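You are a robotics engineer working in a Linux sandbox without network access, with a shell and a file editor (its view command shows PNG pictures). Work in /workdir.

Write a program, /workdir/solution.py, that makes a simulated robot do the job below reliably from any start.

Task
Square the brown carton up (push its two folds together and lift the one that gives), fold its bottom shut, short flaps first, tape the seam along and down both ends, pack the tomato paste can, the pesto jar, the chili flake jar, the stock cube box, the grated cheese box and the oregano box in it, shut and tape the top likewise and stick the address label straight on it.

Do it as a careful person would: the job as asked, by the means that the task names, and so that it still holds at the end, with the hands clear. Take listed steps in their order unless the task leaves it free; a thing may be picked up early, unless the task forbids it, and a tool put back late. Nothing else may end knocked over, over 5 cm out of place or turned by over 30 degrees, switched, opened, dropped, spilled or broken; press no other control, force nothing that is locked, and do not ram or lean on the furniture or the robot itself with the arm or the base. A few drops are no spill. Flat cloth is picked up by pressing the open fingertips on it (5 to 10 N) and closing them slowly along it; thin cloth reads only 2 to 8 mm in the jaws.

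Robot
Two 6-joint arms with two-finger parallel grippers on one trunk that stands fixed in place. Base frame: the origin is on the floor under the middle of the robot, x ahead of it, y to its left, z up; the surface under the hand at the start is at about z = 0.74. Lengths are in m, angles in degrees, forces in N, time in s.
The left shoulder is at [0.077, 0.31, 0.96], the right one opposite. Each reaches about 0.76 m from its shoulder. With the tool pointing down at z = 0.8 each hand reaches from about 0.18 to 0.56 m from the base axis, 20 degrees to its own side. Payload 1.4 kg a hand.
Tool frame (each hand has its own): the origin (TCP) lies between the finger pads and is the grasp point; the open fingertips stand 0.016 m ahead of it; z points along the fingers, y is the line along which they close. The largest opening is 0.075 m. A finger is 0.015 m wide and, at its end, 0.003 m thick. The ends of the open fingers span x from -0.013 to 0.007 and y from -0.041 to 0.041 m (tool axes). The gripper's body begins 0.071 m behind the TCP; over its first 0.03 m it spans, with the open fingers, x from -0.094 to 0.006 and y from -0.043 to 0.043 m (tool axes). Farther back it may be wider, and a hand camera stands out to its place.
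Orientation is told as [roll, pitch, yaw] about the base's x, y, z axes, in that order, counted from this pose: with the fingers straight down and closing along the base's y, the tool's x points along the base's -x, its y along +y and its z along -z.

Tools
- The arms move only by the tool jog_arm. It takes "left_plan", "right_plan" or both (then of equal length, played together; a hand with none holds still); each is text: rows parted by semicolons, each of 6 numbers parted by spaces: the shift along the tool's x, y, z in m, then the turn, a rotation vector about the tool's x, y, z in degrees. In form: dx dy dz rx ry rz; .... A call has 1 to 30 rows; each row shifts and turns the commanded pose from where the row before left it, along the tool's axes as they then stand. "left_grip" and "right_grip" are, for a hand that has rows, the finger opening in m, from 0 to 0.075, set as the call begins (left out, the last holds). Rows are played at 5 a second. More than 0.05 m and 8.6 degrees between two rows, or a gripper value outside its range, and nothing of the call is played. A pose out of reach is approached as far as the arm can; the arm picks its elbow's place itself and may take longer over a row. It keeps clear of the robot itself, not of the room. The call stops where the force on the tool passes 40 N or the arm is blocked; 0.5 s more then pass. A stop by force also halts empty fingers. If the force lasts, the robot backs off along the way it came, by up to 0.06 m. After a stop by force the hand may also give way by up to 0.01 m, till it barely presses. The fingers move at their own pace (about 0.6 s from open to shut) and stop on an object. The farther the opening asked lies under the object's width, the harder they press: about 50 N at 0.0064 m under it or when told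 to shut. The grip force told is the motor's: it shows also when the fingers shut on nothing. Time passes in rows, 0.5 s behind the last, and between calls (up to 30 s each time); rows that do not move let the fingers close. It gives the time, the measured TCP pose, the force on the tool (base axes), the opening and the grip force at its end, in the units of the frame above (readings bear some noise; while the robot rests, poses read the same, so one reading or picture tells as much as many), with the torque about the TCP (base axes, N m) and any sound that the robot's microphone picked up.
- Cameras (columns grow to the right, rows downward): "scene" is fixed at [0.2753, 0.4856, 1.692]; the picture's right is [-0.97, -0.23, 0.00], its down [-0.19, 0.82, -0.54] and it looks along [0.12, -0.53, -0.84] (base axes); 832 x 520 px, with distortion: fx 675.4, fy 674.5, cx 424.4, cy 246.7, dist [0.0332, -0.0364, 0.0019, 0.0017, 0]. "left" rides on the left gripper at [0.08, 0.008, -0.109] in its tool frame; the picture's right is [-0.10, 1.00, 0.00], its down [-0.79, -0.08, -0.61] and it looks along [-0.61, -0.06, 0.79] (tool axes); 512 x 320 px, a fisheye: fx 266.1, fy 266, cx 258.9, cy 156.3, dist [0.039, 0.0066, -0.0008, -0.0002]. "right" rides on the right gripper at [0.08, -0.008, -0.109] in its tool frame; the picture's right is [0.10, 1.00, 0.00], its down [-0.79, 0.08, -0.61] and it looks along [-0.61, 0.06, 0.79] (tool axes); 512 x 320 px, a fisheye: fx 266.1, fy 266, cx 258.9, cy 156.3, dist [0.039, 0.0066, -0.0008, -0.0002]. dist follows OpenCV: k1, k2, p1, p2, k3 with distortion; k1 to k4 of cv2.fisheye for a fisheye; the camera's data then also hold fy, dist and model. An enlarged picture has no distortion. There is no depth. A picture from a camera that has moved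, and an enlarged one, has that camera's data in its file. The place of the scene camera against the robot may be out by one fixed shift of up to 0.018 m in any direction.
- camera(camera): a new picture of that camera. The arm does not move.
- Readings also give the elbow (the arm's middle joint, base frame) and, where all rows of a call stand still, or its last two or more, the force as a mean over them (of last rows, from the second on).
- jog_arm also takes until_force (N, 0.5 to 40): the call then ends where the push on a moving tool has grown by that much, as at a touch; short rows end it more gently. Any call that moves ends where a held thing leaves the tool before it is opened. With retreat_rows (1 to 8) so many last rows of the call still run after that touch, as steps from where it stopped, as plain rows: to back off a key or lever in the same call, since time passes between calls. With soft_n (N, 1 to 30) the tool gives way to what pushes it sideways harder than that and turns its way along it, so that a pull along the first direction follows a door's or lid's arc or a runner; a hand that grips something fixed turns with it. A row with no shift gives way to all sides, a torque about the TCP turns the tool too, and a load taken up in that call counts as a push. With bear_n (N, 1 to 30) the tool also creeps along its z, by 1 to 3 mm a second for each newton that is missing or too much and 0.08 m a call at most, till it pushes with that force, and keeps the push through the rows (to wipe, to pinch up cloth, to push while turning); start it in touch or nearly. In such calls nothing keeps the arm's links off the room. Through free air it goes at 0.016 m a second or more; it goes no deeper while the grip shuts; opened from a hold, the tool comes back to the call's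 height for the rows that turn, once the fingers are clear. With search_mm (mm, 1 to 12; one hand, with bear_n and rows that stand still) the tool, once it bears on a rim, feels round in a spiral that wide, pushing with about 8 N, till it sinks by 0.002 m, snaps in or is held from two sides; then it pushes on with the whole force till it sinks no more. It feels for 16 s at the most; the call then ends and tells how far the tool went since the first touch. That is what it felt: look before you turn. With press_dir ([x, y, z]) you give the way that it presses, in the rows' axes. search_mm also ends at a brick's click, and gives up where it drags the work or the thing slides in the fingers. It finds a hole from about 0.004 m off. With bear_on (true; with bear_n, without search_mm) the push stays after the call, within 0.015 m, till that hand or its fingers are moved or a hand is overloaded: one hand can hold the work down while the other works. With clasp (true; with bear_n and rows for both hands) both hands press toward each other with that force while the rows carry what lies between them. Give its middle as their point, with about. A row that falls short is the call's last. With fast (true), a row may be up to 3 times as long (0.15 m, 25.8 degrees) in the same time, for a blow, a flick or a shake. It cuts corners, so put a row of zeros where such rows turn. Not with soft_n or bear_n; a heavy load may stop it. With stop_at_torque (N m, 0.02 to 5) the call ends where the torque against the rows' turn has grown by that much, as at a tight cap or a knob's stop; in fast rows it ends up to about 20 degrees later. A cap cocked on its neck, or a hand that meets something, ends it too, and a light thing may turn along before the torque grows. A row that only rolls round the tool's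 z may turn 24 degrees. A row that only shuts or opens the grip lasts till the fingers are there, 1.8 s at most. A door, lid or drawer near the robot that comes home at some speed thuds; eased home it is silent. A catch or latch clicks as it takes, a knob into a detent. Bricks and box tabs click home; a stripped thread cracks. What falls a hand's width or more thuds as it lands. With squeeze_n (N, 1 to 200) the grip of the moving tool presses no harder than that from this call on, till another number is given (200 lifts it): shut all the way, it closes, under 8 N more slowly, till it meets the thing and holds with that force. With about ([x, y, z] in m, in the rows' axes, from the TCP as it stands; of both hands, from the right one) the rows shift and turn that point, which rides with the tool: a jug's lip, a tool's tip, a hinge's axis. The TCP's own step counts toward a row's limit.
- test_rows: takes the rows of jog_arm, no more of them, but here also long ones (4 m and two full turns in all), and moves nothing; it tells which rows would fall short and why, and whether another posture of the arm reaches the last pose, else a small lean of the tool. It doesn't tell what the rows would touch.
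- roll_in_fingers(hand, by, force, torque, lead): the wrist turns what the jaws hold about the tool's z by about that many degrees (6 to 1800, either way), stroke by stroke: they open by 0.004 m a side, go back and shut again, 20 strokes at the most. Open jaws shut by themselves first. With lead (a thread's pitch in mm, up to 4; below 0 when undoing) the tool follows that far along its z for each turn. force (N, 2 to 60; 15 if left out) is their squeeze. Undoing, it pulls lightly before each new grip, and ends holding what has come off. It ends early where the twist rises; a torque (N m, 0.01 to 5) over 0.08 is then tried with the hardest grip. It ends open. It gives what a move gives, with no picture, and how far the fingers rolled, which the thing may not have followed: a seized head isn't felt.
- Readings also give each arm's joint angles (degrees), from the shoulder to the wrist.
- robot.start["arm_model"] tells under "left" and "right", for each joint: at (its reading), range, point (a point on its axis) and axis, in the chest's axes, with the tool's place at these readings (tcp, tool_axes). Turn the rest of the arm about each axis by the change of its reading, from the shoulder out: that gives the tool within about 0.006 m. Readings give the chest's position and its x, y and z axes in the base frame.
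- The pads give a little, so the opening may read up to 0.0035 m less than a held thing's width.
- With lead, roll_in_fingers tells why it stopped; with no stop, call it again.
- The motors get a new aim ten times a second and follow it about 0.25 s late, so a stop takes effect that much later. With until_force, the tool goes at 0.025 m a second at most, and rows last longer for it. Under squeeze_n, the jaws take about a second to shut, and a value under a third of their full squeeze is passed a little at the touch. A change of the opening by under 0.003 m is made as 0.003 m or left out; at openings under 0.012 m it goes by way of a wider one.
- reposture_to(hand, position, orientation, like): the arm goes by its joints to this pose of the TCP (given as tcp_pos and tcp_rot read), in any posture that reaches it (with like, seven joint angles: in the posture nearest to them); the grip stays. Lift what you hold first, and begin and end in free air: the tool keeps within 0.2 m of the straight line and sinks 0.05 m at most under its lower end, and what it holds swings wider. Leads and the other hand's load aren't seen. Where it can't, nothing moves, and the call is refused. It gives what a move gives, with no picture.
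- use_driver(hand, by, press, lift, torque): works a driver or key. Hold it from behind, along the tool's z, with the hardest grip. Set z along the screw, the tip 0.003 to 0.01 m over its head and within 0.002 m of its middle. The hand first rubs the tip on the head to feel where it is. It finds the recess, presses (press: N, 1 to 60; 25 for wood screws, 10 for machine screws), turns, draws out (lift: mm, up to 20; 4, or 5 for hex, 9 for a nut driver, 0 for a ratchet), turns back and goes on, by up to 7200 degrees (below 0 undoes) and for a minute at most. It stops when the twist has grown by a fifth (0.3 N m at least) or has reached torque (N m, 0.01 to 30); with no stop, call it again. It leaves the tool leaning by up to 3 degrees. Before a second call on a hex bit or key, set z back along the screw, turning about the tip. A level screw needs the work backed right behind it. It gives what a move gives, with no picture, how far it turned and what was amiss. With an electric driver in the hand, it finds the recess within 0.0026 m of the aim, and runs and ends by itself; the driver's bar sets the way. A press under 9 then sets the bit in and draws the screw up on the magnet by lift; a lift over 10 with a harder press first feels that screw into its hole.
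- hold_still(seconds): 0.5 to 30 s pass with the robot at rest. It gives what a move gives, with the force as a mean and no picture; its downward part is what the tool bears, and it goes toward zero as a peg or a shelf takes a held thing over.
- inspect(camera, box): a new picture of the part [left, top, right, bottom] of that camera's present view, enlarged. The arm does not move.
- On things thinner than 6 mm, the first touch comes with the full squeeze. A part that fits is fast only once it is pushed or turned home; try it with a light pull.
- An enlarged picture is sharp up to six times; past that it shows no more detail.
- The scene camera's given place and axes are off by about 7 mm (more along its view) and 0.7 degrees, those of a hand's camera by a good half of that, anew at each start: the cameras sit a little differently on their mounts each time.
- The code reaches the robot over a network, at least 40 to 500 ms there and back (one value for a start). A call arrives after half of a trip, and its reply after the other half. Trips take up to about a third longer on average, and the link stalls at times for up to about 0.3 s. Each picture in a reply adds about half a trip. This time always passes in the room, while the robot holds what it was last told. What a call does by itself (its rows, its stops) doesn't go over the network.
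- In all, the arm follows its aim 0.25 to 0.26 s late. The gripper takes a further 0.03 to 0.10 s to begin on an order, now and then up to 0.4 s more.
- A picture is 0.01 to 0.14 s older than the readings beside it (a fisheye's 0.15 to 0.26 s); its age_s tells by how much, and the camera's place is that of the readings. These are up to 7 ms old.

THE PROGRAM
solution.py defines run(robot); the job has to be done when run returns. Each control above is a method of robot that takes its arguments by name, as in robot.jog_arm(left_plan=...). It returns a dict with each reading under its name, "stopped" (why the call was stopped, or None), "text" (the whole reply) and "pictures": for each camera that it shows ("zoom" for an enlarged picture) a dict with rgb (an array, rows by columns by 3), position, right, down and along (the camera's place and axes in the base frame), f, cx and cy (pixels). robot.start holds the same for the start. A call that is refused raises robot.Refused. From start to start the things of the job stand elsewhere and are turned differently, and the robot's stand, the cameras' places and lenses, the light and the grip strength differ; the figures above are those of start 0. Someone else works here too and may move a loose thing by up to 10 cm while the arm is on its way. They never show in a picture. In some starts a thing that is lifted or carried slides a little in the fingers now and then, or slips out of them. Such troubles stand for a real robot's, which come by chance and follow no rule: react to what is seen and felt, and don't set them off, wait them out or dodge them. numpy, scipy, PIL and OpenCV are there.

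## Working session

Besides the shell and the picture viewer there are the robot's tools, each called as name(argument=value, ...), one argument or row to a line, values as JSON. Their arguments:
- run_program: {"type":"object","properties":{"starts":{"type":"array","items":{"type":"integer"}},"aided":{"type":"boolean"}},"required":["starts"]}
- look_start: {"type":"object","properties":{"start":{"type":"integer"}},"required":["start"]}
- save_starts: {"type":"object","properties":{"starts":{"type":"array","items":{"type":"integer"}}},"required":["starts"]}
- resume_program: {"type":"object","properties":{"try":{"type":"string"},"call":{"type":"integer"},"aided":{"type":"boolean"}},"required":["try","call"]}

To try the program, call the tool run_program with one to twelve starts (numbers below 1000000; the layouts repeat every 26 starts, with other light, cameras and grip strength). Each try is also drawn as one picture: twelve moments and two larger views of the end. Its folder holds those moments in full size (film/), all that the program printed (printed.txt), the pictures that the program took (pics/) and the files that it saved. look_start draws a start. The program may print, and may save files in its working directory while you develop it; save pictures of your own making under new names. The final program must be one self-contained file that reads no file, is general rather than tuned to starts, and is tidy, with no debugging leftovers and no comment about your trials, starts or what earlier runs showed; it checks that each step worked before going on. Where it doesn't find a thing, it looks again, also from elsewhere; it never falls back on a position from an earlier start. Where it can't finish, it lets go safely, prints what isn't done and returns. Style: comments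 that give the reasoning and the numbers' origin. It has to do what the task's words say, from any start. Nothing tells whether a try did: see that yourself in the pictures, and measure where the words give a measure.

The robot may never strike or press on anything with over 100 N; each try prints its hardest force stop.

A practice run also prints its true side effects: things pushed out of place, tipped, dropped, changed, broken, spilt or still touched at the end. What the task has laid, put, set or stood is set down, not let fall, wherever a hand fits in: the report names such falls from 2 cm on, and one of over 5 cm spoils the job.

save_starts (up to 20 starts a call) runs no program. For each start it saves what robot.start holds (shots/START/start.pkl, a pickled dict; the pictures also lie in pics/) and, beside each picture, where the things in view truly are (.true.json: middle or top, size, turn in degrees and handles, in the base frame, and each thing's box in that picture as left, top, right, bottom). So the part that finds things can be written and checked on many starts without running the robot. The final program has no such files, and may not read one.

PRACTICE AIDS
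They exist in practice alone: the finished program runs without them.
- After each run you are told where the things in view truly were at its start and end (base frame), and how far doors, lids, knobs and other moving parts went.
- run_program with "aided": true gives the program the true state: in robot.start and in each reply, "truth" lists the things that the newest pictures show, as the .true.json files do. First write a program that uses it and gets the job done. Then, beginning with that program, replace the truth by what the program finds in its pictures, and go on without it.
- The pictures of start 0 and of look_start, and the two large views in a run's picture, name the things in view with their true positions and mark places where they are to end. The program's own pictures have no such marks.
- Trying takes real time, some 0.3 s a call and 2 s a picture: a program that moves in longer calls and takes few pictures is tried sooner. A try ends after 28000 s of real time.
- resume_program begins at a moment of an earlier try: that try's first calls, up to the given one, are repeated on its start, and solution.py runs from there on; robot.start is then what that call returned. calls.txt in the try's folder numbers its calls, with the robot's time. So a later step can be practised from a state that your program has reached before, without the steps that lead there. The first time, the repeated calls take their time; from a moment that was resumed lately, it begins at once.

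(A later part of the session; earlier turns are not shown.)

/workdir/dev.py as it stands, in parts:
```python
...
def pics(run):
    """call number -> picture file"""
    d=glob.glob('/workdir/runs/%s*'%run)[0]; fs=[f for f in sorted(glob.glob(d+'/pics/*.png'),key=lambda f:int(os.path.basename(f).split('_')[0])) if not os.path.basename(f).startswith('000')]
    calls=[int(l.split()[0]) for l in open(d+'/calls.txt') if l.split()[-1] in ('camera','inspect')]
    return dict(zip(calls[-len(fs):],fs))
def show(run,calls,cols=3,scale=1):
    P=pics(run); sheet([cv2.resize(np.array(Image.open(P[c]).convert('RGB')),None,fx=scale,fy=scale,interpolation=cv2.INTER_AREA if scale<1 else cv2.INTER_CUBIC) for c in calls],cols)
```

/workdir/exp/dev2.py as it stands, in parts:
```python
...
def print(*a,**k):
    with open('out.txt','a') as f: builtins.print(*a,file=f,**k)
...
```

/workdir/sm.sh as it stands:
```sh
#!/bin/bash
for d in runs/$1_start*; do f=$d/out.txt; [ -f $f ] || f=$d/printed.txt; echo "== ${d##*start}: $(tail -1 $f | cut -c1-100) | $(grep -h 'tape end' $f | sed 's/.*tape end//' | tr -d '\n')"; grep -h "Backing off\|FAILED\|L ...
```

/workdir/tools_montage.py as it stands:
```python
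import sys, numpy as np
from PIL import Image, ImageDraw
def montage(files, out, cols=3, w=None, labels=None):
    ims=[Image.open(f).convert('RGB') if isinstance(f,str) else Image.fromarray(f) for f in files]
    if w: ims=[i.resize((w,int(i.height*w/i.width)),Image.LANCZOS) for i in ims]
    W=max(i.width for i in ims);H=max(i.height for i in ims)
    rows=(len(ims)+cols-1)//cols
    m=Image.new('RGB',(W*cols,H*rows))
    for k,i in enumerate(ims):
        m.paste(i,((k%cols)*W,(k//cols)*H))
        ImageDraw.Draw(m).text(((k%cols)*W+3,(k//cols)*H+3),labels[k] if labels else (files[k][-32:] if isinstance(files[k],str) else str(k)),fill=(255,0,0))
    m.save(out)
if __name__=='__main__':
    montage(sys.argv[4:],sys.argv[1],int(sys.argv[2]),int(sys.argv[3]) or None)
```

```bash
cd /workdir && ./sm.sh 132 && grep -h "drag" runs/132_start*/out.txt | cut -c1-100 | head -20; echo; tail -45 runs/132_start220/out.txt | cut -c1-330
```

```text
== 219: END |  1 (0.992) 1 (0.345) 1 (0.956) 1 (0.532)
no free way for the right hand to [ 0.25 -0.12  1.03]
the oregano box is no longer where it was
== 220: GAVE UP tape the bottom | 
no tape is heard to come off the roll
2 (right hand): the force on the tool passed its limit at 44 N
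2 (right hand): the force on the tool passed its limit at 42 N
2 (right hand): the force on the tool passed its limit at 42 N
2 (right hand): the force on the tool passed its limit at 41 N
1 (right hand): the force on the tool passed its limit at 44 N
the tape gun is not to be seen
the tape gun is not to be seen
the tape gun is not to be seen
== 221: END |  1 (0.89) 1 (0.294) 1 (0.895) 1 (0.527)
the arms find no way to do it
== 222: END |  1 (0.937) 1 (0.609) 1 (0.955) 1 (0.488)
Looking again: no flat carton in view
== 223: END |  1 (0.945) 1 (0.363) 1 (0.814) 1 (0.396)
== 224: END |  1 (0.992) 1 (0.598) 1 (0.977) 1 (0.637)
== 225: END |  1 (0.949) 1 (0.389) 1 (0.785) 1 (0.501)
the oregano box is no longer where it was
== 234: END |  1 (0.881) 1 (0.17) 1 (0.869) 1 (0.5)
== 237: END |  1 (0.924) 1 (0.591) 1 (0.847) 1 (0.863)
== 239: END |  1 (0.885) 1 (0.369) 1 (0.826) 1 (0.557)
the fingers did not close on the oregano box

126 LOOK86 120,120,84 k1 421,-62,-0 sh92 -1,89,-5,83/2,0,-2,-1 
== 4 fold the short bottom flaps: call 126 t 305 cpu 37
126 fold (0.421,-0.0622,-0.474) -0.623
126 slide (0.442,-0.12,36) 0.777
132 felt {-0.00311 -0.00252}
143 LOOK89 104,104,-84 k1 445,-118,35 sh92 -1,87,-1,87/2,1,-1,-1 
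143 fold (0.445,-0.118,35) 0.782
165 LOOK83 124,124,-14 k1 448,-116,36 sh91 53,89,53,86/1,1,1,-1 
== 5 fold the long bottom flaps: call 165 t 386 cpu 42
[tape 59]169 tape (0.448,-0.116,35.8) 1
171 hold (-8.89,7.39,2.18)
[glance 73 73 d0,-2][glance gun 0 d0,0]Backing off: no tape is heard to come off the roll
   STOP 210 stopped in row 2 (right hand): the force on the tool passed its limit 
     r 2 rows; aims -38,46,89,43,87,55 -38,47,88,42,87,55 -39,49,88,41,87,54 read -39,44,0,87,47,84,54 tcp 410,-515,799 F 2,-3,13 from -38,46,89,43,87,55
Backing off: stopped in row 2 (right hand): the force on the tool passed its limit at 44 N (the readings are from after the stop); the commanded pose is now the measured one
224 LOOK88 86,86,35 k1 420,-151,21 sh89 53,88,48,89/1,-1,1,-1 
226 LOOK86 156,156,68 k1 420,-152,21 sh89 53,88,47,89/-0,-1,1,-1 
   STOP 231 stopped in row 2 (right hand): the force on the tool passed its limit 
     r 2 rows; aims -39,47,87,44,87,54 -39,48,86,43,87,54 -39,49,86,43,87,54 read -40,46,0,85,50,82,53 tcp 409,-513,798 F 1,-3,16 from -39,47,87,44,87,54
Backing off: stopped in row 2 (right hand): the force on the tool passed its limit at 42 N (the readings are from after the stop); the commanded pose is now the measured one
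246 LOOK89 94,94 k1 419,-151,21 sh88 53,88,48,89/0,-0,-1,-1 
248 LOOK84 166,166 k1 418,-151,21 sh88 53,87,48,89/1,-0,-0,-1 
   STOP 253 stopped in row 2 (right hand): the force on the tool passed its limit 
     r 2 rows; aims -39,46,88,44,87,54 -39,48,88,43,87,54 -39,49,87,42,87,54 read -40,45,0,86,48,82,54 tcp 412,-515,798 F 2,-5,17 from -39,46,88,44,87,54
Backing off: stopped in row 2 (right hand): the force on the tool passed its limit at 42 N (the readings are from after the stop); the commanded pose is now the measured one
267 LOOK94 111,111 k1 418,-150,21 sh88 53,88,48,90/1,-0,-0,-1 
269 LOOK93 201,201 k1 419,-151,21 sh88 53,86,48,90/1,-0,-1,-1 
   STOP 274 stopped in row 2 (right hand): the force on the tool passed its limit 
     r 2 rows; aims -39,47,87,44,87,54 -39,48,87,43,87,54 -39,49,86,43,87,54 read -40,46,0,85,50,82,54 tcp 409,-514,796 F 1,-2,16 from -39,47,87,44,87,54
Backing off: stopped in row 2 (right hand): the force on the tool passed its limit at 41 N (the readings are from after the stop); the commanded pose is now the measured one
288 LOOK87 90,90 k1 419,-152,21 sh88 53,86,48,90/0,-0,0,-1 
290 LOOK82 160,160 k1 419,-152,21 sh88 53,87,47,90/1,-0,1,-1 
   STOP 296 stopped in row 1 (right hand): the force on the tool passed its limit 
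     r 1 rows; aims -39,49,87,43,87,54 -39,50,87,40,90,54 read -40,46,0,86,50,81,54 tcp 409,-510,796 F 1,-2,16 from -39,49,87,43,87,54
Backing off: stopped in row 1 (right hand): the force on the tool passed its limit at 44 N (the readings are from after the stop); the commanded pose is now the measured one
309 LOOK83 80,80 k1 418,-150,21 sh88 52,86,49,89/1,0,0,-1 
311 LOOK81 151,151 k1 417,-152,21 sh88 53,86,48,89/0,0,0,-1 
<312 thud>[tape 13][tape 13][tape 14][tape 23]Backing off: the tape gun is not to be seen
335 LOOK91 104,104 k1 446,-139,33 sh88 53,85,46,91/0,0,0,-1 
337 LOOK91 168,168 k1 446,-139,33 sh88 53,85,48,89/-0,0,0,-1 
[tape 2][tape 21][tape 21][tape 27]Backing off: the tape gun is not to be seen
361 LOOK84 56,56 k1 445,-139,33 sh88 53,81,48,90/1,0,0,-1 
363 LOOK86 142,142 k1 445,-139,33 sh88 53,86,48,90/0,0,0,-1 
[tape 9][tape 15][tape 15][tape 19]Backing off: the tape gun is not to be seen
GAVE UP tape the bottom
```

```bash
cd /workdir && cat src/tape.py && sed -n '165,212p' runs/132_start220/calls.txt | cut -c1-110 | head -60; ls runs/132_start220/pics | awk -F_ '$1>=166 && $1<=212' | grep png | tr '\n' ' '; cat dev.py
```

```text
# The tape gun in its own frame, which is the tool's frame for a plain grip on the handle from above.
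ROLLER, ROLLER_RADIUS, ROLL, ROLL_RADIUS = vec(0.189, 0.03, -0.006), 0.014, vec(0.085, -0.027, -0.006), 0.055
GUN = np.array([(x, 0, -0.006, 0.017) for x in np.arange(-0.085, 0.02, 0.015)]
               + [(*(ROLL + rot(Z, a) @ vec(0.03, 0, z)), 0.026) for a in range(0, 360, 36) for z in (-0.008, 0.008)]
               + [(x, y, z, r) for x, y, r in ((0.189, 0.03, 0.014), (0.165, 0.02, 0.014), (0.18, 0.0, 0.012))
                  for z in (-0.024, -0.006, 0.012)])
GUN_WEIGHT, GUN_MIDDLE, HANDLE = 4.5, vec(0.07, -0.015, -0.006), 0.022
GUN_HEIGHT = BOARD_TOP + 0.023      # of that frame while the gun lies on its board
OVER_GUN, GUN_LIFT = 0.075, 0.045   # how far the empty hand rises to be clear of the gun, and the gun to be clear of its board


def gun_solids(F):
    """Handle, roll and head of the gun lying at F."""
    return {'gun handle': (F @ pose((-0.037, 0, -0.006)), vec(0.066, 0.012, 0.016)),
            'gun roll': (F @ pose(ROLL), vec(ROLL_RADIUS, 0, 0.029)),
            'gun head': (F @ pose((0.17, 0.012, -0.006)), vec(0.035, 0.033, 0.029))}


GUN_PARTS = tuple(gun_solids(np.eye(4)))


def gun_margin(arm, F, tilt=0):
    """The joints' room for coming down on the gun at F with that lean along its handle, and for lifting it."""
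    grip = pose(NO_SHIFT, rot(Y, -tilt))
    return min(arm.margin(Key(shifted(F @ grip, h * Z), weight * Z, apply(inv(grip), GUN_MIDDLE)))
               for h, weight in ((0, 0), (OVER_GUN, 0), (0, GUN_WEIGHT), (GUN_LIFT, GUN_WEIGHT)))


def least_tilt(arm, *frames):
    """The least lean with which the hand reaches the gun at these places."""
    for tilt in range(0, 46, 3):
        if min(gun_margin(arm, F, tilt) for F in frames) > 5:
            return tilt
    raise Trouble('the tape gun lies out of reach')


def look_at_gun(job):
    points = apply(job.gun, [(x, y, -0.03) for x in (-0.1, -0.04, 0.02, 0.08, 0.12) for y in (-0.06, 0.01)])
    find_gun(job, job.look(RIGHT, points, 2, distance=0.26), job.gun[:2, 3] - 0.13, job.gun[:2, 3] + 0.13)


def take_gun(job, tilt):
    """Grip the handle from above, the hand leaning along it by `tilt`."""
    arm, grip = job.arms[RIGHT], pose(NO_SHIFT, rot(Y, -tilt))
    T = job.gun @ grip
    job.travel({RIGHT: shifted(T, OVER_GUN * Z)}, {RIGHT: 0.06}, rest=2)
    seen = confirm([job.bot.picture(RIGHT)], GUN_TOPS[1:], job.gun, 0.011)
    if seen is None:
        job.doubt('tape gun', job.gun)
    else:
        # Across the handle this look is as good as the earlier ones; along it, it is not.
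        T = shifted(T, job.gun[:3, 1] * (job.gun[:3, 1] @ (seen - job.gun)[:3, 3]) / 2)
    job.bot.steer({RIGHT: [Key(shifted(T, h * Z)) for h in (0.045, 0.02, 0.0)]}, step=0.012)
    job.bot.move({RIGHT: [arm.goal]}, {RIGHT: 0.0}, rest=5, squeeze_n=200)
    if not arm.holds(HANDLE):
        job.bot.move({RIGHT: [arm.goal]}, {RIGHT: 0.06}, rest=4)
        raise Trouble('the fingers did not close on the handle of the tape gun')
    for name in GUN_PARTS:
        del job.things[name]
    arm.load, arm.weight = carried(GUN, inv(grip)), (GUN_WEIGHT, apply(inv(grip), GUN_MIDDLE))
    job.gun_grip = grip


def lay_gun(job, F):
    """Lower the gun from just over F and let go."""
    arm, T = job.arms[RIGHT], F @ job.gun_grip
    job.bot.steer({RIGHT: [Key(shifted(T, h * Z)) for h in (0.015, 0.008, 0.003)]}, step=0.01)
    arm.weight = None
    job.bot.move({RIGHT: [eased(arm.goal, -0.003 * Z)]}, step=0.004)
    job.bot.move({RIGHT: [arm.goal]}, {RIGHT: 0.06}, rest=4)
    arm.load, job.gun = None, F
    job.things.update(gun_solids(F))
    job.bot.move({RIGHT: [eased(arm.goal, 0.03 * Z), shifted(T, OVER_GUN * Z)]})


def lay_gun_back(job):
    T = job.gun @ job.gun_grip
    job.travel({RIGHT: shifted(T, GUN_LIFT * Z)})
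    job.bot.move({RIGHT: [shifted(T, 0.03 * Z)]})
    lay_gun(job, job.gun)


def shift_gun(job, F):
    """Move the gun a little on its board."""
    take_gun(job, least_tilt(job.arms[RIGHT], job.gun, F))
    job.bot.move({RIGHT: [shifted(place @ job.gun_grip, 0.015 * Z) for place in (job.gun, F)]}, step=0.01)
    lay_gun(job, F)


def nearer_place(job):
    """The nearest place on its board where the hand can take the gun from straight above."""
    others = job.others('gun board', *GUN_PARTS) + job.carton.panels
    options = []
    for along, aside, turn in itertools.product(np.arange(0, 0.101, 0.01), (0, 0.01, 0.02), range(0, 26, 5)):
        F = turned(job.gun @ pose((along, -aside, 0)), Z, -turn, apply(job.gun, ROLL + (along, -aside, 0)))
        margin = gun_margin(job.arms[RIGHT], F)
        if margin > 5:
            options.append((along + aside + turn / 500 + 0.1 * crowding(carried(GUN, F), others) + 0.006 * max(11 - margin, 0), F))
    if not options:
        raise Trouble('the tape gun lies out of reach')
    return min(options, key=first)[1]


def roller_keys(carton):
    """The roller's way: up the right wall and onto the flaps, along the seam, down the left wall, and the cut.

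    The gun is drawn handle first, at 10 to 105 degrees to the card: steeper, its blade touches, which is
    what cuts the tape in the end.  Tape takes from about 4 N on.  A roller that pushes over an edge would
    drag the carton along, so it goes round the edges in the air.
    """
    u, ahead = carton.along, carton.across
    wall, top = HALF[0] + ROLLER_RADIUS, HALF[2] + ROLLER_RADIUS + 0.001

    def key(s, h, angle, force=0.0, normal=NO_FORCE):
        return key_at(carton.middle + s * u + h * Z, axes(ahead, x=-rot(ahead, angle) @ u), ROLLER, force * normal, normal)

    low = -0.006                    # 58 mm under the edge; a longer tail does not come off the roll in one piece
    up = [key(-wall - 0.02, low, 100), key(-wall, low, 100, 0, u), key(-wall, low, 100, 8, u)]
    up += [key(-wall, h, 100, 7, u) for h in (0.006, 0.02, 0.034, 0.046)]
    up += [key(-wall, 0.05, 100), key(0.003 - wall, top + 0.001, 100), key(0.012 - wall, top + 0.006, 100)]
    up += [key(s, top, angle, force, -Z) for s, angle, force in ((-0.114, 100, 0), (-0.113, 100, 5), (-0.098, 95, 9), (-0.08, 90, 10))]
    along = [key(s, top, np.interp(s, (-0.08, 0, 0.1), (90, 58, 32)), 10, -Z) for s in np.linspace(-0.06, 0.1, 8)]
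    along += [key(0.106, top, 24, 8, -Z), key(0.11, top, 15, 5, -Z), key(0.117, top, 15), key(0.13, top + 0.002, 15),
              key(wall + 0.005, top - 0.003, 15), key(wall + 0.008, 0.045, 15), key(wall + 0.006, 0.04, 15)]
    down = [key(wall, 0.04, 15, force, -u) for force in (0, 2, 4, 6)]
    down += [key(wall, h, 15, 6, -u) for h in np.arange(0.032, -0.02, -0.008)] + [key(wall, -0.016, 15, 2, -u)]
    cut = [key(wall, -0.016, a, 1, -u) for a in (24, 32, 38, 44, 50)] + [key(wall + 0.03, -0.01, 50), key(wall + 0.04, 0.06, 45)]
    return up, along, down, cut


def roll_height(job):
    """The z of the dark ring round the roll's core, in the tool's frame, as the hand's camera sees it; nan if it does not."""
    view, out = job.bot.picture(RIGHT), np.array([rot(Z, a)[:, 0] for a in range(110, 251, 4)])
    camera, red = inv(job.arms[RIGHT].tool()) @ view.T, np.log(view.smooth[..., 0] + 8)

    def darkness(middles):
        pixels = [view.project(middles[:, None] + radius * out, camera) for radius in (0.0355, 0.0375, 0.0395)]
        (inner, ring, outer), shown = (view.sample(p, red) for p in pixels), view.inside(pixels[0], 2)
        return ((np.minimum(inner, outer) - ring) * shown).sum(1) / (shown.sum(1) + 5)

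    score, middle = fittest(darkness, (*ROLL[:2], -0.027), (0.005, 0.002, 0.006), 3000)
    return middle[2] if score > 0.4 else np.nan


def lead_roller(job, keys, gripped):
    """Steer the roller along the keys.  The gun may have turned in the fingers since it was gripped, and 3 degrees
    put the roller 10 mm off the seam; so the hand turns back by as much, if its joints have room for that."""
    arm = job.arms[RIGHT]
    turn = np.nan_to_num(math.degrees((roll_height(job) - gripped) / ROLL[0]))
    trace('glance', job, 'gun', turn / 10, vec(0, 0))  #D

    def corrected(key):
        options = [key_at(apply(key.T, ROLLER), key.T[:3, :3] @ rot(Y, share * turn), rot(Y, -turn) @ ROLLER, key.force, key.firm)
                   for share in (1, 0.5, 0)]
        return max(options, key=lambda option: min(arm.margin(option), 3))

    job.bot.steer({RIGHT: [corrected(key) for key in keys]}, 0.6, 0.035, 0.008)


def hold_flaps(job, keys):
    """Press both long flaps down.  A hand that slides down the slope of one leaves it standing, and the roller
    could not climb onto it; then it tries again, harder and aiming aside by what it has slid."""
    arm, trim = job.arms[LEFT], np.zeros(3)
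    for share in (1, 1.15, 1.3):
        job.bot.move({LEFT: [arm.trimmed(Key(key.T, share * key.force, key.at), trim) for key in keys]}, step=0.01)
        miss = arm.miss(keys[-1])
        trace('note', job, 'hold', 1000 * miss)  #D
        if miss[2] < 0.011:
            return
        trim -= 0.8 * miss * (1, 1, 0)
    if miss[2] > 0.019:
        raise Trouble('the long flaps do not go down')


def tape(job, carton, end):
    """Tape the seam of the end that is up, while the left hand holds flaps and carton."""
    bot, left, right = job.bot, job.arms[LEFT], job.arms[RIGHT]
    shut = carton.folded(WALLS, end, 90.0)
    up, along, down, cut = roller_keys(carton)
    probes = [up[0], up[2], up[6], up[-1], along[3], along[7], along[-1], down[3], down[-2], cut[4], cut[-1]]
    yield min(right.margin(key) for key in probes) / 8
    balls = [arm_balls(RIGHT, key.T, HANDLE, GUN) for key in probes]
    others = job.around(*GUN_PARTS)
    yield min(clearance(b, others) for b in balls) / 0.012
    top = carton.middle + HALF[2] * Z

    # The left hand first holds both long flaps down, a fingertip on each, till the tape has taken hold of them.
    def straddle(pitch, twist, aside):
        R = rot(Z, twist) @ axes(rot(carton.across, -pitch) @ -Z, y=carton.across)
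        keys = [key_at(top + aside * carton.along + h * Z, R, vec(0.007, 0, 0.016), -f * Z)
                for h, f in ((0.07, 0), (0.04, 0), (0.02, 8), (-0.002, 16))]
        own = arm_balls(LEFT, keys[-1].T, OPEN)
        return min(1.0, left.margin(keys[0]) / 10, left.margin(keys[-1]) / 10, clearance(own, others) / 0.02,
                   (min(apart(own, b) for b in balls[:4]) - 0.01) / 0.02) - 2 * aside, keys

    merit, hold = max((straddle(*stance) for stance in itertools.product((35, 25, 45), (0, -15, 15, -30), (0, 0.025, 0.05))), key=first)
    yield merit
    # Later it presses on the taped top, or the roller would push the carton away from the last wall.
    touch = Touch(top + 0.01 * carton.along, -Z, -12 * Z, shut.panels)
    touch.avoid = np.vstack(balls[6:9])
    (press,), merit = fingertip_keys(left, [touch], others)
    yield merit
    yield

    def draw():
        job.travel({LEFT: hold[0].T}, {LEFT: OPEN})
        hold_flaps(job, hold[1:])
        job.carton = shut
        trace('spy', job)  #D
        take_gun(job, 0)
        gripped, rips = roll_height(job), bot.rips
        bot.move({RIGHT: [shifted(job.gun, GUN_LIFT * Z)]}, step=0.01)
        try:
            job.travel({RIGHT: up[0].T})
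            lead_roller(job, up, gripped)
            if bot.rips == rips:
                raise Trouble('no tape is heard to come off the roll')
            trace('spy', job)  #D
            bot.move({LEFT: [eased(hold[-1]), eased(hold[-1], 0.05 * Z + 0.03 * carton.along)]})
            job.park(LEFT)
            lead_roller(job, along, gripped)
            trace('spy', job)  #D
            job.travel({LEFT: eased(press, 0.02 * Z).T}, {LEFT: 0.0})
            bot.move({LEFT: [eased(press, -0.003 * Z), press]}, step=0.008)
            lead_roller(job, down, gripped)
            trace('spy', job)  #D
            bot.move({LEFT: [eased(press), eased(press, 0.02 * Z)]})
            job.park(LEFT)
            lead_roller(job, cut, gripped)
        except Trouble as trouble:
            print('Backing off:', trouble)
            job.withdraw()
        lay_gun_back(job)
        yield

    job.expect(draw(), shut, carton)


def seal(job, end, liked):
    """Tape that end.  The gun is first set nearer if the hand cannot take it from straight above."""
    look_at_gun(job)
    if least_tilt(job.arms[RIGHT], job.gun):
        job.gun_home = job.gun if job.gun_home is None else job.gun_home
        shift_gun(job, nearer_place(job))
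        look_at_gun(job)
    job.do(tape, liked, end)


def is_sealed(job, end):
    """Whether the flaps stay down and neither end wall is seen to be bare where the tape should be."""
    carton = job.carton
    if min(carton.angle(wall, end) for wall in LONG) < 80:
        return False
    for hand in HANDS:
        out, views, contrasts = SIDE[hand] * carton.along, [], [0.0]
        # Rows of points down the wall: two on the tape, which is 0.048 wide, between two beside it.
        points = np.array([[carton.middle + (HALF[0] + 0.005) * out + (HALF[2] - down) * Z + aside * carton.across
                            for aside in (-0.045, -0.008, 0.008, 0.045)] for down in np.arange(0.012, 0.04, 0.004)])
        # In warmth the tape lies 0.9 over the card in the light and 0.3 in the shade.
        while len(views) < 3 and max(contrasts) < 0.15:
            views += job.look(hand, points.reshape(-1, 3), 1, -out - 0.7 * Z, 0.27, views)
            rows = warmth(views[-1].sample(views[-1].project(points), views[-1].smooth))[views[-1].shows(points).all(1)]
            contrasts += [np.median(rows @ vec(-0.5, 0.5, 0.5, -0.5))] if len(rows) > 2 else []
        trace('note', job, 'tape end', len(views), contrasts[1:])  #D
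        job.park(hand)
        if contrasts[1:] and max(contrasts) < 0.15:
            return False
    return True


def return_gun(job):
    look_at_gun(job)
    shift_gun(job, job.gun_home)
    job.gun_home = None
165 387.6 s camera
166 391.7 s jog_arm
167 392.1 s camera
168 394.1 s jog_arm
169 394.5 s camera
170 401.6 s jog_arm
171 404.1 s jog_arm
172 407.2 s jog_arm
173 407.7 s camera
174 409.4 s jog_arm
175 411.0 s jog_arm
176 412.3 s jog_arm
177 415.2 s jog_arm
178 415.6 s camera
179 417.8 s jog_arm
180 424.8 s jog_arm
181 425.2 s camera
182 426.6 s jog_arm
183 428.1 s jog_arm
184 429.9 s jog_arm
185 431.2 s jog_arm
186 432.7 s jog_arm
187 434.1 s jog_arm
188 435.4 s jog_arm
189 436.8 s jog_arm
190 438.3 s jog_arm
191 439.7 s jog_arm
192 441.1 s jog_arm
193 442.4 s jog_arm
194 444.2 s jog_arm
195 446.1 s jog_arm
196 448.3 s jog_arm
197 450.0 s jog_arm
198 452.0 s jog_arm
199 454.1 s jog_arm
200 456.6 s jog_arm
201 458.6 s jog_arm
202 460.3 s jog_arm
203 462.3 s jog_arm
204 464.4 s jog_arm
205 468.9 s jog_arm
206 472.3 s jog_arm
207 473.4 s jog_arm
208 474.8 s jog_arm
209 476.3 s jog_arm
210 477.6 s jog_arm
211 478.7 s reposture_to
212 480.3 s jog_arm
174_left.png 175_right.png 198_left.png 199_right.png 201_right.png 203_right.png 208_right.png import sys, os, json, pickle, glob
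sys.path.insert(0,'/workdir')
exec(open('/workdir/src/kin.py').read()); exec(open('/workdir/src/cam.py').read())
for _f in ('shape','fit','body','bot','see','find'): exec(open(f'/workdir/src/{_f}.py').read())
from PIL import Image, ImageDraw
from tools_montage import montage
np.set_printoptions(precision=4,suppress=True,linewidth=170)
def loadview(f):
    d=json.load(open(f[:-4]+'.json')); d['rgb']=np.array(Image.open(f).convert('RGB')); return View(d)
def q6(r,h):
    q=r[h+'_joint angles']; return np.array(q[:2]+q[3:])
def truth0(s):
    T={}
    for c in ('scene','left','right'):
        for t in json.load(open(f'/workdir/shots/{s%26}/pics/000_{c}.true.json'))['things']: T[t['name']]=t
    return T
def last(n=1):
    return sorted(glob.glob('/workdir/runs/*'),key=lambda f:int(os.path.basename(f).split('_')[0]))[-n]

def overlay(V,cam,boxes,scale=1):
    im=cv2.resize(V.rgb,None,fx=scale,fy=scale,interpolation=cv2.INTER_CUBIC).copy()
    o,l,px,n=outline(V,cam,boxes,0.005)
    for p in px: cv2.circle(im,tuple(np.rint((p+0.5)*scale-0.5).astype(int)),1,(0,255,0),-1)
    return im
def sheet(ims,cols,out='/workdir/tmp/m.png'):
    h=max(i.shape[0] for i in ims); w=max(i.shape[1] for i in ims); rows=-(-len(ims)//cols)
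    S=np.zeros((rows*h,cols*w,3),np.uint8)
    for k,i in enumerate(ims): S[k//cols*h:k//cols*h+i.shape[0],k%cols*w:k%cols*w+i.shape[1]]=i
    Image.fromarray(S).save(out)
CAL={**pickle.load(open('/workdir/tmp/cal_a.pkl','rb')),**pickle.load(open('/workdir/tmp/cal_b.pkl','rb'))}
def views_of(n):
    d=glob.glob('/workdir/runs/07[89]_start%d'%n)[0]; out={}; arms={}
    for h in HANDS: A=arms[h]=Arm.__new__(Arm); A.hand=h; A.error,A.mount=CAL[n][h]
    for k,vs in pickle.load(open(d+'/views.pkl','rb')).items():
        out[k]=[]
        for a in vs:
            V=View.__new__(View); V.__dict__.update(a); V.screens=[]; V.smooth=cv2.GaussianBlur(V.rgb.astype(np.float32),(0,0),0.7); out[k].append(V)
            if V.hand:
                V.old=V.T; V.T=arms[V.hand].camera(V.q)
                if k.endswith('zoom'): W=out[k[:-5]][-1]; V.T=W.T@inv(W.old)@V.old
    return out,json.load(open(d+'/truth.json'))
DATA=[n for n in range(25) if n not in (7,23,14,24)]
def kept(run,n):
    f=glob.glob('/workdir/runs/%s*/views_%04d_*.pkl'%(run,n))[0]; vs,T=pickle.load(open(f,'rb')); out=[]
    for a in vs:
        V=View.__new__(View); V.__dict__.update(a); V.screens=[]; V.smooth=cv2.GaussianBlur(V.rgb.astype(np.float32),(0,0),0.7); out.append(V)
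    return out,T
def pics(run):
    """call number -> picture file"""
    d=glob.glob('/workdir/runs/%s*'%run)[0]; fs=[f for f in sorted(glob.glob(d+'/pics/*.png'),key=lambda f:int(os.path.basename(f).split('_')[0])) if not os.path.basename(f).startswith('000')]
    calls=[int(l.split()[0]) for l in open(d+'/calls.txt') if l.split()[-1] in ('camera','inspect')]
    return dict(zip(calls[-len(fs):],fs))
def show(run,calls,cols=3,scale=1):
    P=pics(run); sheet([cv2.resize(np.array(Image.open(P[c]).convert('RGB')),None,fx=scale,fy=scale,interpolation=cv2.INTER_AREA if scale<1 else cv2.INTER_CUBIC) for c in calls],cols)
```

```bash
cd /workdir && export PYTHONPATH=$PYTHONPATH:/workdir && python3 - <<'E'
from dev import *
P=pics('132_start220'); print([ (c,os.path.basename(f)) for c,f in P.items() if 165<=c<=330])
show('132_start220',[173,178,181],3)
E
ls runs/132_start220/film; cat runs/132_start220/calls.txt | sed -n '205,240p' | tr '\n' ';'
```

```text
[(165, '199_right.png'), (167, '201_right.png'), (169, '203_right.png'), (173, '208_right.png'), (178, '213_right.png'), (181, '217_right.png'), (224, '263_left.png'), (226, '265_left.png'), (246, '287_left.png'), (248, '289_left.png'), (267, '309_left.png'), (269, '311_left.png'), (288, '331_left.png'), (290, '334_left.png'), (309, '354_left.png'), (311, '356_left.png'), (313, '358_right.png'), (315, '360_right.png'), (317, '362_right.png'), (319, '364_right.png'), (321, '366_right.png'), (323, '368_right.png')]
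00_0s.png
01_24s.png
02_67s.png
03_98s.png
04_132s.png
05_197s.png
06_250s.png
07_358s.png
08_448s.png
09_555s.png
10_758s.png
11_817s.png
205 468.9 s jog_arm;206 472.3 s jog_arm;207 473.4 s jog_arm;208 474.8 s jog_arm;209 476.3 s jog_arm;210 477.6 s jog_arm;211 478.7 s reposture_to;212 480.3 s jog_arm;213 482.0 s jog_arm;214 483.9 s jog_arm;215 486.1 s jog_arm;216 488.6 s jog_arm;217 490.1 s jog_arm;218 491.9 s jog_arm;219 493.8 s jog_arm;220 496.0 s jog_arm;221 499.4 s jog_arm;222 500.5 s jog_arm;223 506.3 s jog_arm;224 506.7 s camera;225 509.2 s jog_arm;226 509.7 s camera;227 516.2 s jog_arm;228 517.4 s jog_arm;229 518.7 s jog_arm;230 520.3 s jog_arm;231 521.8 s jog_arm;232 522.9 s reposture_to;233 524.5 s jog_arm;234 526.2 s jog_arm;235 528.1 s jog_arm;236 530.3 s jog_arm;237 532.8 s jog_arm;238 534.4 s jog_arm;239 536.1 s jog_arm;240 538.1 s jog_arm;
```

View /workdir/tmp/m.png

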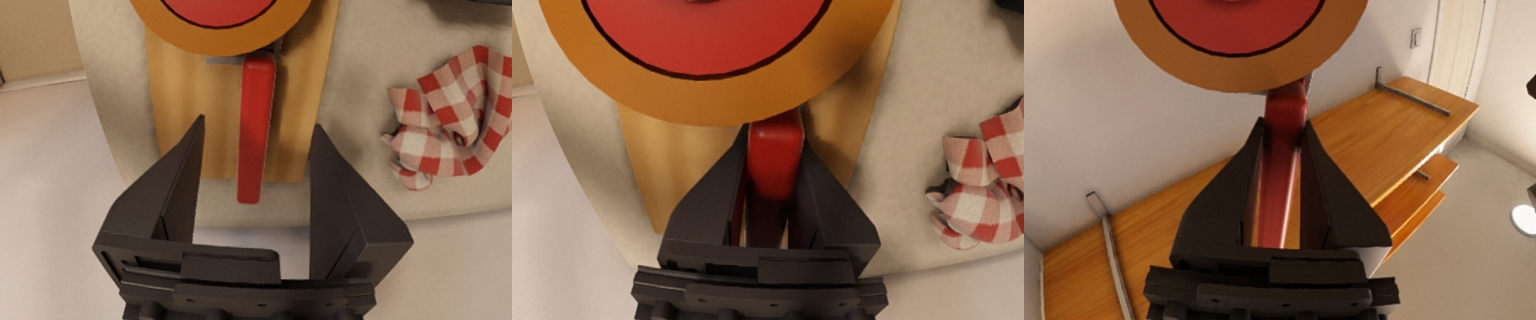

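View /workdir/runs/132_start220/film.png

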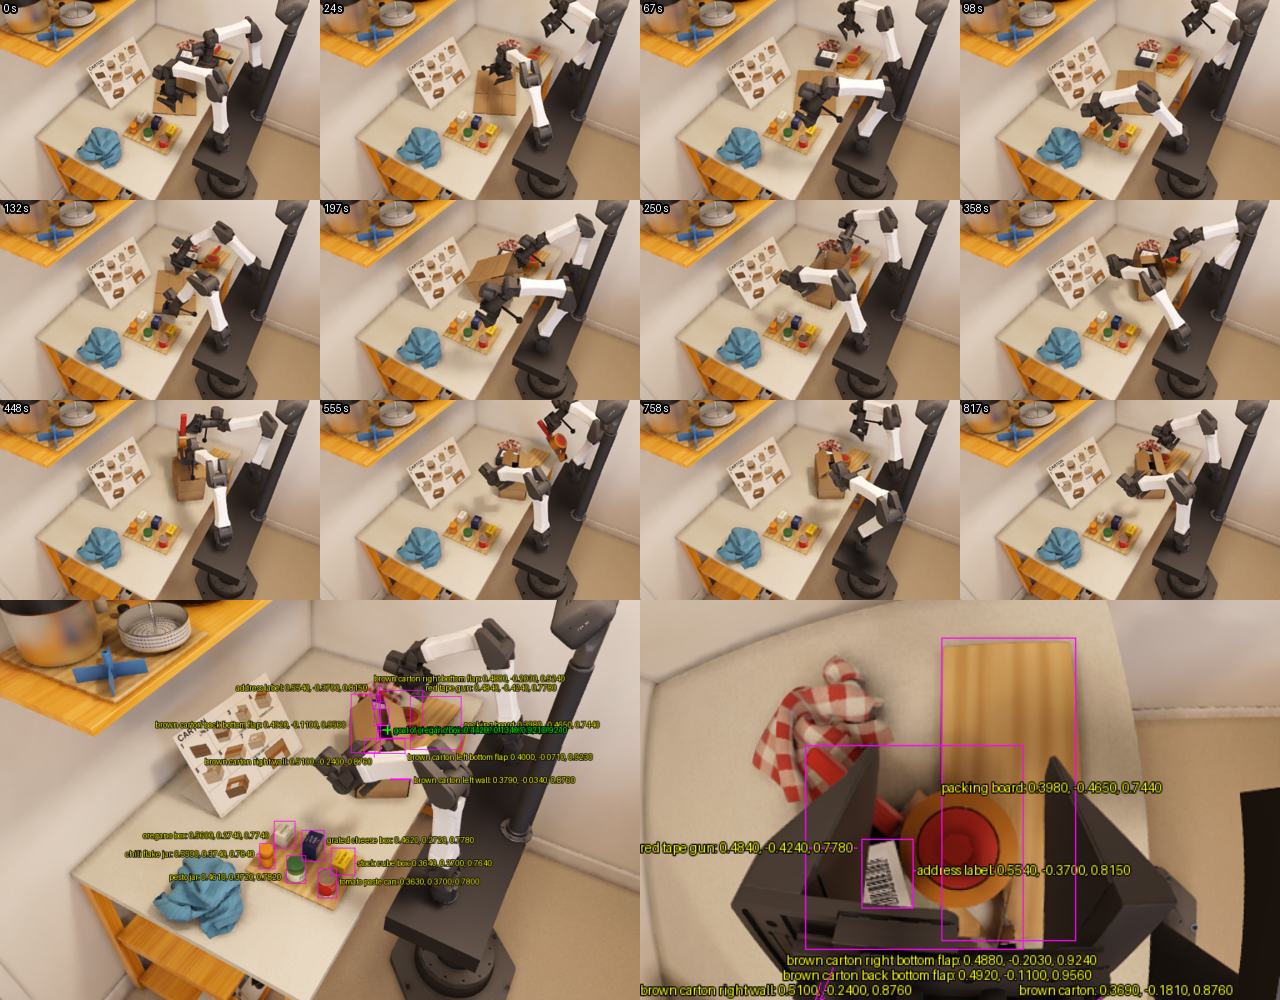

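```bash
cd /workdir && cat src/see.py src/find.py
```

```text
APEXES = vec([0.007, -0.039, 0.016], [0.007, 0.039, 0.016])     # the open fingers' corners nearest the camera
SIGHT = rot(X, 14) @ Z              # a hand camera's line of sight that passes just over the fingertips


def lookouts(arm, target, direction, distances, cone):
    """Reachable tool poses that have the target in sight, within `cone` degrees of that direction."""
    R = ORIENTATIONS[ORIENTATIONS @ SIGHT @ unit(direction) > math.cos(math.radians(cone))]
    far = CHANCE.uniform(*distances, (len(R), 1))
    T = poses(target - far * (R @ SIGHT), R) @ inv(arm.mount)
    return T[joint_margin(inverse(arm.hand, T)) > 7]


def is_free(arm, T, obstacles, avoid):
    balls = arm.balls(T, OPEN)
    return clearance(balls, obstacles) > 0.03 and apart(balls, avoid) > 0.05 and arm.margin(T) > 5


def vantage(arm, points, wanted, direction, distance, obstacles, avoid):
    """The free pose that shows most of the wanted points, as nearly along that direction and from that far as can be."""
    target = wanted @ points / wanted.sum()
    T = lookouts(arm, target, direction, (0.75 * distance, 1.3 * distance), 60)
    cameras = T @ arm.mount
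    local = (points - cameras[:, None, :3, 3]) @ cameras[:, :3, :3]
    shown = arm.lens.visible(arm.lens.project(local, np.eye(4))) @ wanted / wanted.sum()
    sight = target - cameras[:, :3, 3]
    merit = shown + unit(sight) @ unit(direction) - 0.5 * np.abs(np.linalg.norm(sight, axis=1) / distance - 1)
    merit -= np.abs(inverse(arm.hand, T) - arm.q).max(1) / 2000
    for i in np.argsort(-merit):
        if is_free(arm, T[i], obstacles, avoid):
            return T[i]
    raise Trouble('the %s hand finds no place to look from' % arm.hand)


def spread_out(hand, frames, count):
    """Those of the poses that differ most in their joint angles, in an order that makes a short way."""
    q = inverse(hand, np.array(frames)) * vec(2, 2, 1.5, 1, 1, 0.6)
    chosen = [int(np.argmin(np.linalg.norm(q - np.median(q, 0), axis=1)))]
    while len(chosen) < min(count, len(frames)):
        chosen.append(int(np.argmax(cdist(q, q[chosen]).min(1))))
    order = min(itertools.permutations(chosen), key=lambda o: np.abs(np.diff(q[list(o)], axis=0)).max(1).sum())
    return [frames[i] for i in order]


class Grid:
    """A level raster over the table, on which pictures are laid as if seen from straight above."""

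    def __init__(self, low, high, cell):
        self.low, self.cell = np.asarray(low, float), cell
        self.xy = np.stack(np.meshgrid(*(np.arange(a, b, cell) for a, b in zip(low, high)), indexing='ij'), -1)

    def lay(self, view, height):
        """The colours at that height, and where the view shows them."""
        points = np.dstack([self.xy, np.full(self.xy.shape[:2], height)])
        return view.sample(view.project(points), view.smooth), view.shows(points)

    def clear_of(self, solids):
        """Where the middle of another thing may lie, with these standing on the table."""
        spots = np.column_stack([self.xy.reshape(-1, 2), np.tile([TABLE + 0.01, 0], (self.xy.size // 2, 1))])
        return distances(spots, solids).reshape(self.xy.shape[:2]) > 0.012 if solids else True

    def match(self, image, template, angles):
        """Best score and x, y, angle of a template(x, y) laid over the image."""
        half = int(0.26 / self.cell)
        xy = np.stack(np.meshgrid(*[np.arange(-half, half + 1) * self.cell] * 2, indexing='ij'), -1)
        best = (-np.inf, None)
        for angle in angles:
            local = xy @ rot(Z, angle)[:2, :2]
            kernel = template(local[..., 0], local[..., 1]).astype(np.float32)
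            score = cv2.filter2D(image.astype(np.float32), -1, kernel / np.abs(kernel).sum(), borderType=cv2.BORDER_CONSTANT)
            i = np.unravel_index(np.argmax(score), score.shape)
            if score[i] > best[0]:
                best = (score[i], vec(*self.xy[i], angle))
        return best


def white_balance(view):
    """Gains that give the table, the palest of what covers much of its plane, the colour that it has on average."""
    colour, visible = Grid((0.3, -0.65), (0.8, 0.6), 0.01).lay(view, TABLE)
    logs = np.log(colour[visible] + 8)
    red, green, blue = np.median(logs[logs[:, 2] >= np.percentile(logs[:, 2], 70)], 0)
    return np.exp(np.clip((0.08 + green - red, 0, -0.14 + green - blue), -0.25, 0.25))


def warmth(colour):
    return np.log((colour[..., 0] + 8) / (colour[..., 2] + 8))


def rectangle(x, y, length, width):
    return (np.abs(x) < length / 2) & (np.abs(y) < width / 2)


def find_flat_carton(views):
    """Rough x, y, angle of the flat carton: the one big brown rectangle on the table."""
    grid = Grid((0.15, -0.6), (0.8, 0.45), 0.005)
    votes, seen = 0.0, 0.0
    for view in views:
        colour, visible = grid.lay(view, TABLE + 0.008)
        votes, seen = votes + visible * np.where(warmth(colour) > 0.52, 1.0, -1.0), seen + visible
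    size = HEIGHT + 2 * FLAP, LENGTH + WIDTH
    score, place = grid.match(votes / np.maximum(seen, 1), lambda a, b: 2.0 * rectangle(a, b, *size)
                                      - rectangle(a, b, size[0] + 0.06, size[1] + 0.06), range(-48, 49, 3))
    if score < 0.5:
        raise Trouble('no flat carton in view')
    return place


def fingertips(views, guesses):
    """Pixels of the two open fingertips; they stay dark in all views while the background changes."""
    pale = np.max([v.smooth.max(2) for v in views], 0)
    tips = []
    for u, v in np.rint(guesses).astype(int):
        window = cv2.resize(pale[v - 30:v + 40, u - 34:u + 34], None, fx=4, fy=4)
        level = (np.percentile(window[-60:], 10) + np.median(window[:40])) / 2
        _, parts = cv2.connectedComponents((window < level).astype(np.uint8))
        rows, columns = np.nonzero(parts == np.bincount(parts[-1][parts[-1] > 0]).argmax())
        tips.append((u - 34.4 + columns[rows < rows.min() + 20].mean() / 4, v - 30.5 + rows.min() / 4))
    return np.array(tips)


def calibrate(bot, views, place):
    """Fit both arms' errors and the flat carton's place to the hand cameras' views of its outline.

    The fingertips, seen in the same views, tie each camera to its fingers.
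    """
    own = {h: [v for v in views if v.hand == h] for h in HANDS}
    tips = {h: fingertips(own[h], own[h][0].project(APEXES, bot.arms[h].mount)) for h in HANDS}

    def errors(x):
        return {LEFT: x[3:21], RIGHT: x[21:]}

    def model(x):
        return Carton(x[:3]).panels, [bot.arms[v.hand].camera(v.q, errors(x)[v.hand]) for v in views]

    def tip_misfit(x):
        return np.concatenate([(own[h][0].project(APEXES, bot.arms[h].mount @ small_pose(e[12:])) - tips[h]).ravel()
                               for h, e in errors(x).items()]) / 0.7

    # Each view is first placed by itself, for the readings may be six degrees out.
    panels, alone = Carton(place).panels, []
    for view in views:
        x, hits, counts = fit_outline([view], lambda x: (panels, [view.T @ small_pose(x)]), np.zeros(6),
                                      [0.012] * 3 + [3.0] * 3, (45, 20, 10, 5, 3))
        if hits > 0.5 * counts:
            points = placed(panels, *outline(view, view.T @ small_pose(x), panels, 0.03)[:2])
            alone.append((view, points, view.project(points, view.T @ small_pose(x))))
    x0, sigma = np.r_[place, ERROR_MEAN, ERROR_MEAN], np.r_[0.03, 0.03, 5.0, ERROR_SPREAD, ERROR_SPREAD]

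    def rough_misfit(u):
        x = x0 + sigma * u
        moved = Carton(x[:3]).T @ inv(Carton(place).T)
        return np.concatenate([u, tip_misfit(x)] + [
            (v.project(apply(moved, points), bot.arms[v.hand].camera(v.q, errors(x)[v.hand])) - pixels).ravel() / 5
            for v, points, pixels in alone])

    x = x0 + sigma * least_squares(rough_misfit, np.zeros(len(x0)), loss='soft_l1', max_nfev=12).x
    x, hits, counts = fit_outline(views, model, x0, sigma, (8, 4, 3), extra=tip_misfit, start=x)
    if min(np.median([s for s, v in zip(hits / counts, views) if v.hand == h]) for h in HANDS) < 0.5:
        raise Trouble('the views of the flat carton do not fit together')
    for hand, error in errors(x).items():
        arm = bot.arms[hand]
        arm.error = error
        arm.goal = Key(arm.tool())
    for view in views:
        view.T = bot.arms[view.hand].camera(view.q)
    return x[:3]


def place_roughly(views, carton, turn=10):
    """The place within 0.12 m, and some `turn` degrees, at which most of the carton's edges lie on brown in all views."""
    home = carton.at((0, 0, 0))
    points = np.vstack([apply(F, half * vec(a, 0, b) * 0.93) for F, half in home.panels for a in (-1, 0, 1) for b in (-1, 1)])
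    brown = [cv2.blur(np.where(v.hidden, 0.7, warmth(v.smooth) > 0.5).astype(np.float32), (5, 5)) - 0.7 for v in views]
    scale, tries = vec(0.05, 0.05, turn), CHANCE.normal(size=(1500, 3))
    for spread in (0.3, 0.12, 0.05, 0.0):
        places = carton.place + scale * tries
        world = points @ Rotation.from_euler('z', places[:, 2:], degrees=True).as_matrix().transpose(0, 2, 1)
        world += places[:, None] * (1, 1, 0)
        merit = sum(v.sample(v.project(world), b).mean(1) for v, b in zip(views, brown)) - 0.003 * (tries ** 2).sum(1)
        best = tries[np.argsort(-merit)[:12]]
        tries = np.vstack([best, np.repeat(best, 40, 0) + spread * CHANCE.normal(size=(480, 3))])
    return carton.at(carton.place + scale * best[0])


def fit_near(views, start, reaches, give=3.0, flap_give=6.0):
    """The carton near this one that fits the views best: its support, the share of its outline that is seen, and itself.

    The support is the number of outline points seen beyond half of them; it tells rival guesses apart.
    The shear may differ by `give` degrees or so, a flap that is not taped down by `flap_give`.
    """
    loose = [f for f in FLAPS if start.angle(*f) != 90.0]
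    n = 4 + len(loose)

    def carton(x):
        return Carton(x[:3], start.turns, x[3], {**start.flaps, **dict(zip(loose, x[4:n]))})

    def model(x):
        return carton(x).panels, [v.T @ small_pose((0, 0, 0, *turn, 0)) for v, turn in zip(views, x[n:].reshape(-1, 2))]

    x, hits, counts = fit_outline(views, model, np.r_[start.place, start.shear, [start.angle(*f) for f in loose], [0, 0] * len(views)],
                                  [0.012, 0.012, 4.0, give] + [flap_give] * len(loose) + [0.35] * 2 * len(views), reaches)
    return (hits - counts / 2).sum(), hits.sum() / counts.sum(), carton(x)


def fit_carton(views, guess, *gives):
    """Likewise from a guess that may be well out of place."""
    # With its bottom open the carton stays at any shear that it is pushed to, from 60 degrees up.
    limp = guess.limp and guess.shear > 45
    starts = [guess] + [place_roughly(views, guess.sheared(guess.shear + more)) for more in (0, -12, -24, 12)[:4 if limp else 1]]
    best = max((fit_near(views, start, (24, 10, 5, 3), *gives) for start in starts), key=first)
    return max(best, fit_near(views, Carton(best[2].place, guess.turns, best[2].shear, guess.flaps), (10, 6, 4, 3), *gives), key=first)


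def second_thoughts(views, best):
    """Better a poor fit: the carton may have been spun round, and its upper flaps may stand at any angle."""
    if best[1] < 0.5:
        spun = (place_roughly(views, best[2].at((*best[2].place[:2], phi))) for phi in range(-75, 76, 25))
        best = max(best, *(fit_near(views, start, (24, 10, 5, 3)) for start in spun), key=first)
    end = {1: BOTTOM, 3: TOP}.get(best[2].turns)
    for wall in (LONG + SHORT + LONG) * bool(end):
        now = best[2].angle(wall, end)
        for angle in (0, 25, 50, 70, 88):
            if now != 90.0 and abs(angle - now) > 14:
                other = fit_near(views, best[2].folded([wall], end, angle), (12, 5, 3))
                # A wrong angle can gain up to 0.06 by hiding edges that are hard to see; a right one gains 0.15.
                if other[0] > best[0] + 12 and other[1] > best[1] + 0.09:
                    best = other
    return best


# Colours as the cameras show them: log red / green, log blue / green and log green, then the spread of each.
RED, WHITE, DARK, WOOD = (1.15, -0.27, 4, 0.35, 0.3, 1), (0.08, -0.1, 5.4, 0.13, 0.15, 0.4), (0.1, -0.05, 4.1, 0.15, 0.15, 0.5), \
    (0.27, -0.47, 5.05, 0.1, 0.18, 0.5)
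YELLOW, GREEN, ORANGE, BLUE = (0.15, -1.2, 5.4, 0.15, 0.55, 0.4), (-0.34, -0.55, 4.7, 0.2, 0.25, 0.6), \
    (0.46, -1.15, 5.05, 0.16, 0.4, 0.4), (-0.1, 0.45, 4.3, 0.2, 0.3, 0.9)
OLIVE, RUST, AMBER = (-0.15, -0.75, 4.7, 0.15, 0.3, 0.4), (0.82, -0.95, 4.45, 0.15, 0.3, 0.4), (0.52, -1.35, 4.9, 0.15, 0.4, 0.5)
METAL, CLOTH = (0.18, -0.2, 5.2, 0.2, 0.25, 0.6), (-0.6, 0.15, 4.8, 0.25, 0.2, 0.8)


def likeness(rgb, colour):
    r, g, b = np.moveaxis(np.log(rgb + 8), -1, 0)
    return np.exp(-0.5 * (((np.stack([r - g, b - g, g], -1) - colour[:3]) / colour[3:]) ** 2).sum(-1))


def fittest(scores, guess, spread, count, wider=1):
    """Search by chance round a guess, ever more narrowly round the eight best: the best score and where it is."""
    tries = guess + CHANCE.normal(size=(count, len(guess))) * spread * wider
    for share in (0.3, 0.15, 0.07, 0.03):
        best = tries[np.argsort(-scores(tries))[:8]]
        tries = np.vstack([best, np.repeat(best, 25, 0) + share * CHANCE.normal(size=(200, len(guess))) * spread])
    return max(zip(scores(tries), tries), key=first)


def part(x, y, top, length, width, colour=None):
    """A flat top in its thing's frame; with no width a disc, with no length a mere edge."""
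    return (pose((x, y, top)), vec(length, width, 0) / 2), colour


def evidence(views, grid, height, colour):
    """What the views agree on at that height: edges (their direction as a doubled angle) and that colour."""
    maps, weights = 0.0, 0.0
    for view in views:
        rgb, visible = grid.lay(view, height)
        gx, gy = (cv2.Sobel(np.log(rgb + 8), -1, a, b, scale=0.125) for a, b in ((0, 1), (1, 0)))
        xx, xy, yy = (gx * gx).sum(2), (gx * gy).sum(2), (gy * gy).sum(2)
        strength = xx + yy + 0.05 ** 2
        away = np.linalg.norm(grid.xy - view.T[:2, 3], axis=2) ** 2 + (view.T[2, 3] - height) ** 2
        weight = cv2.erode(visible.astype(np.uint8), None) * (view.T[2, 3] - height) / away ** 2
        maps = maps + weight * np.array([(xx - yy) / strength, 2 * xy / strength, likeness(rgb, colour) if colour else 0 * xx])
        weights = weights + weight
    return (maps / (weights + 1.0)).astype(np.float32)


def find(views, parts, low, high, angles=(0,), taken=(), cell=0.002):
    """Score (edges times colour, 1 at best) and pose of a thing whose origin lies between low and high."""
    size = max(np.linalg.norm(T[:2, 3]) + np.linalg.norm(half) for (T, half), _ in parts) + 2 * cell
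    grid, n = Grid(np.subtract(low, size), np.add(high, size), cell), int(size / cell)
    maps = [evidence(views, grid, T[2, 3], colour) for (T, _), colour in parts]
    allowed = np.all((grid.xy >= low) & (grid.xy <= high), -1) & grid.clear_of(taken)
    best = (-np.inf, None)
    for angle in angles:
        score = 0.0
        for ((T, half), colour), layers in zip(parts, maps):
            points, out = ring(half, cell / 2)
            cells = np.rint((points + T[:3, 3]) @ rot(Z, angle)[:2].T / cell).astype(int) + n
            doubled = 2 * (np.arctan2(out[:, 1], out[:, 0]) + math.radians(angle))
            kernels = np.zeros((3, 2 * n + 1, 2 * n + 1), np.float32)
            for kernel, values in zip(kernels, (np.cos(doubled), np.sin(doubled))):
                np.add.at(kernel, tuple(cells.T), values / len(cells))
            cv2.fillConvexPoly(kernels[2], cv2.convexHull(cells[:, ::-1].astype(np.int32)), 1)
            kernels[2] /= kernels[2].sum()
            cosines, sines, filled = (cv2.filter2D(m, -1, k) for m, k in zip(layers, kernels))
            score = score + (cosines + sines) * (np.sqrt(np.abs(filled)) if colour else 1) / len(parts)
        i = np.unravel_index(np.argmax(np.where(allowed, score, -np.inf)), allowed.shape)
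        best = max(best, (score[i], pose((*grid.xy[i], 0), rot(Z, angle))), key=first)
    return best


def refine(views, parts, T):
    """The pose fitted to the tops' edges (its z is how much higher they lie), and the share of edges found."""
    def moved(x):
        return pose(T[:3, 3] + x[:3], rot(Z, x[3]) @ T[:3, :3])

    x, hits, counts = fit_outline(views, lambda x: ([(moved(x) @ F, half) for (F, half), _ in parts], [v.T for v in views]),
                               np.zeros(4), (0.004, 0.004, 0.003, 4), (4, 3), any_edge, rims)
    return moved(x), max(hits / counts)


def confirm(views, parts, T, reach, turns=(0,)):
    """The pose within `reach` of T at which the views show the parts; None if they do not, or better farther off."""
    (score, found), (rival, _) = (find(views, parts, T[:2, 3] - r, T[:2, 3] + r, yaw_of(T) + np.array(turns)) for r in (reach, 0.035))
    trace('glance', None, '%d' % (100 * rival), score, found[:3, 3] - T[:3, 3])  #D
    return shifted(found, T[2, 3] * Z) if score > max(0.16, 0.85 * rival) else None
```

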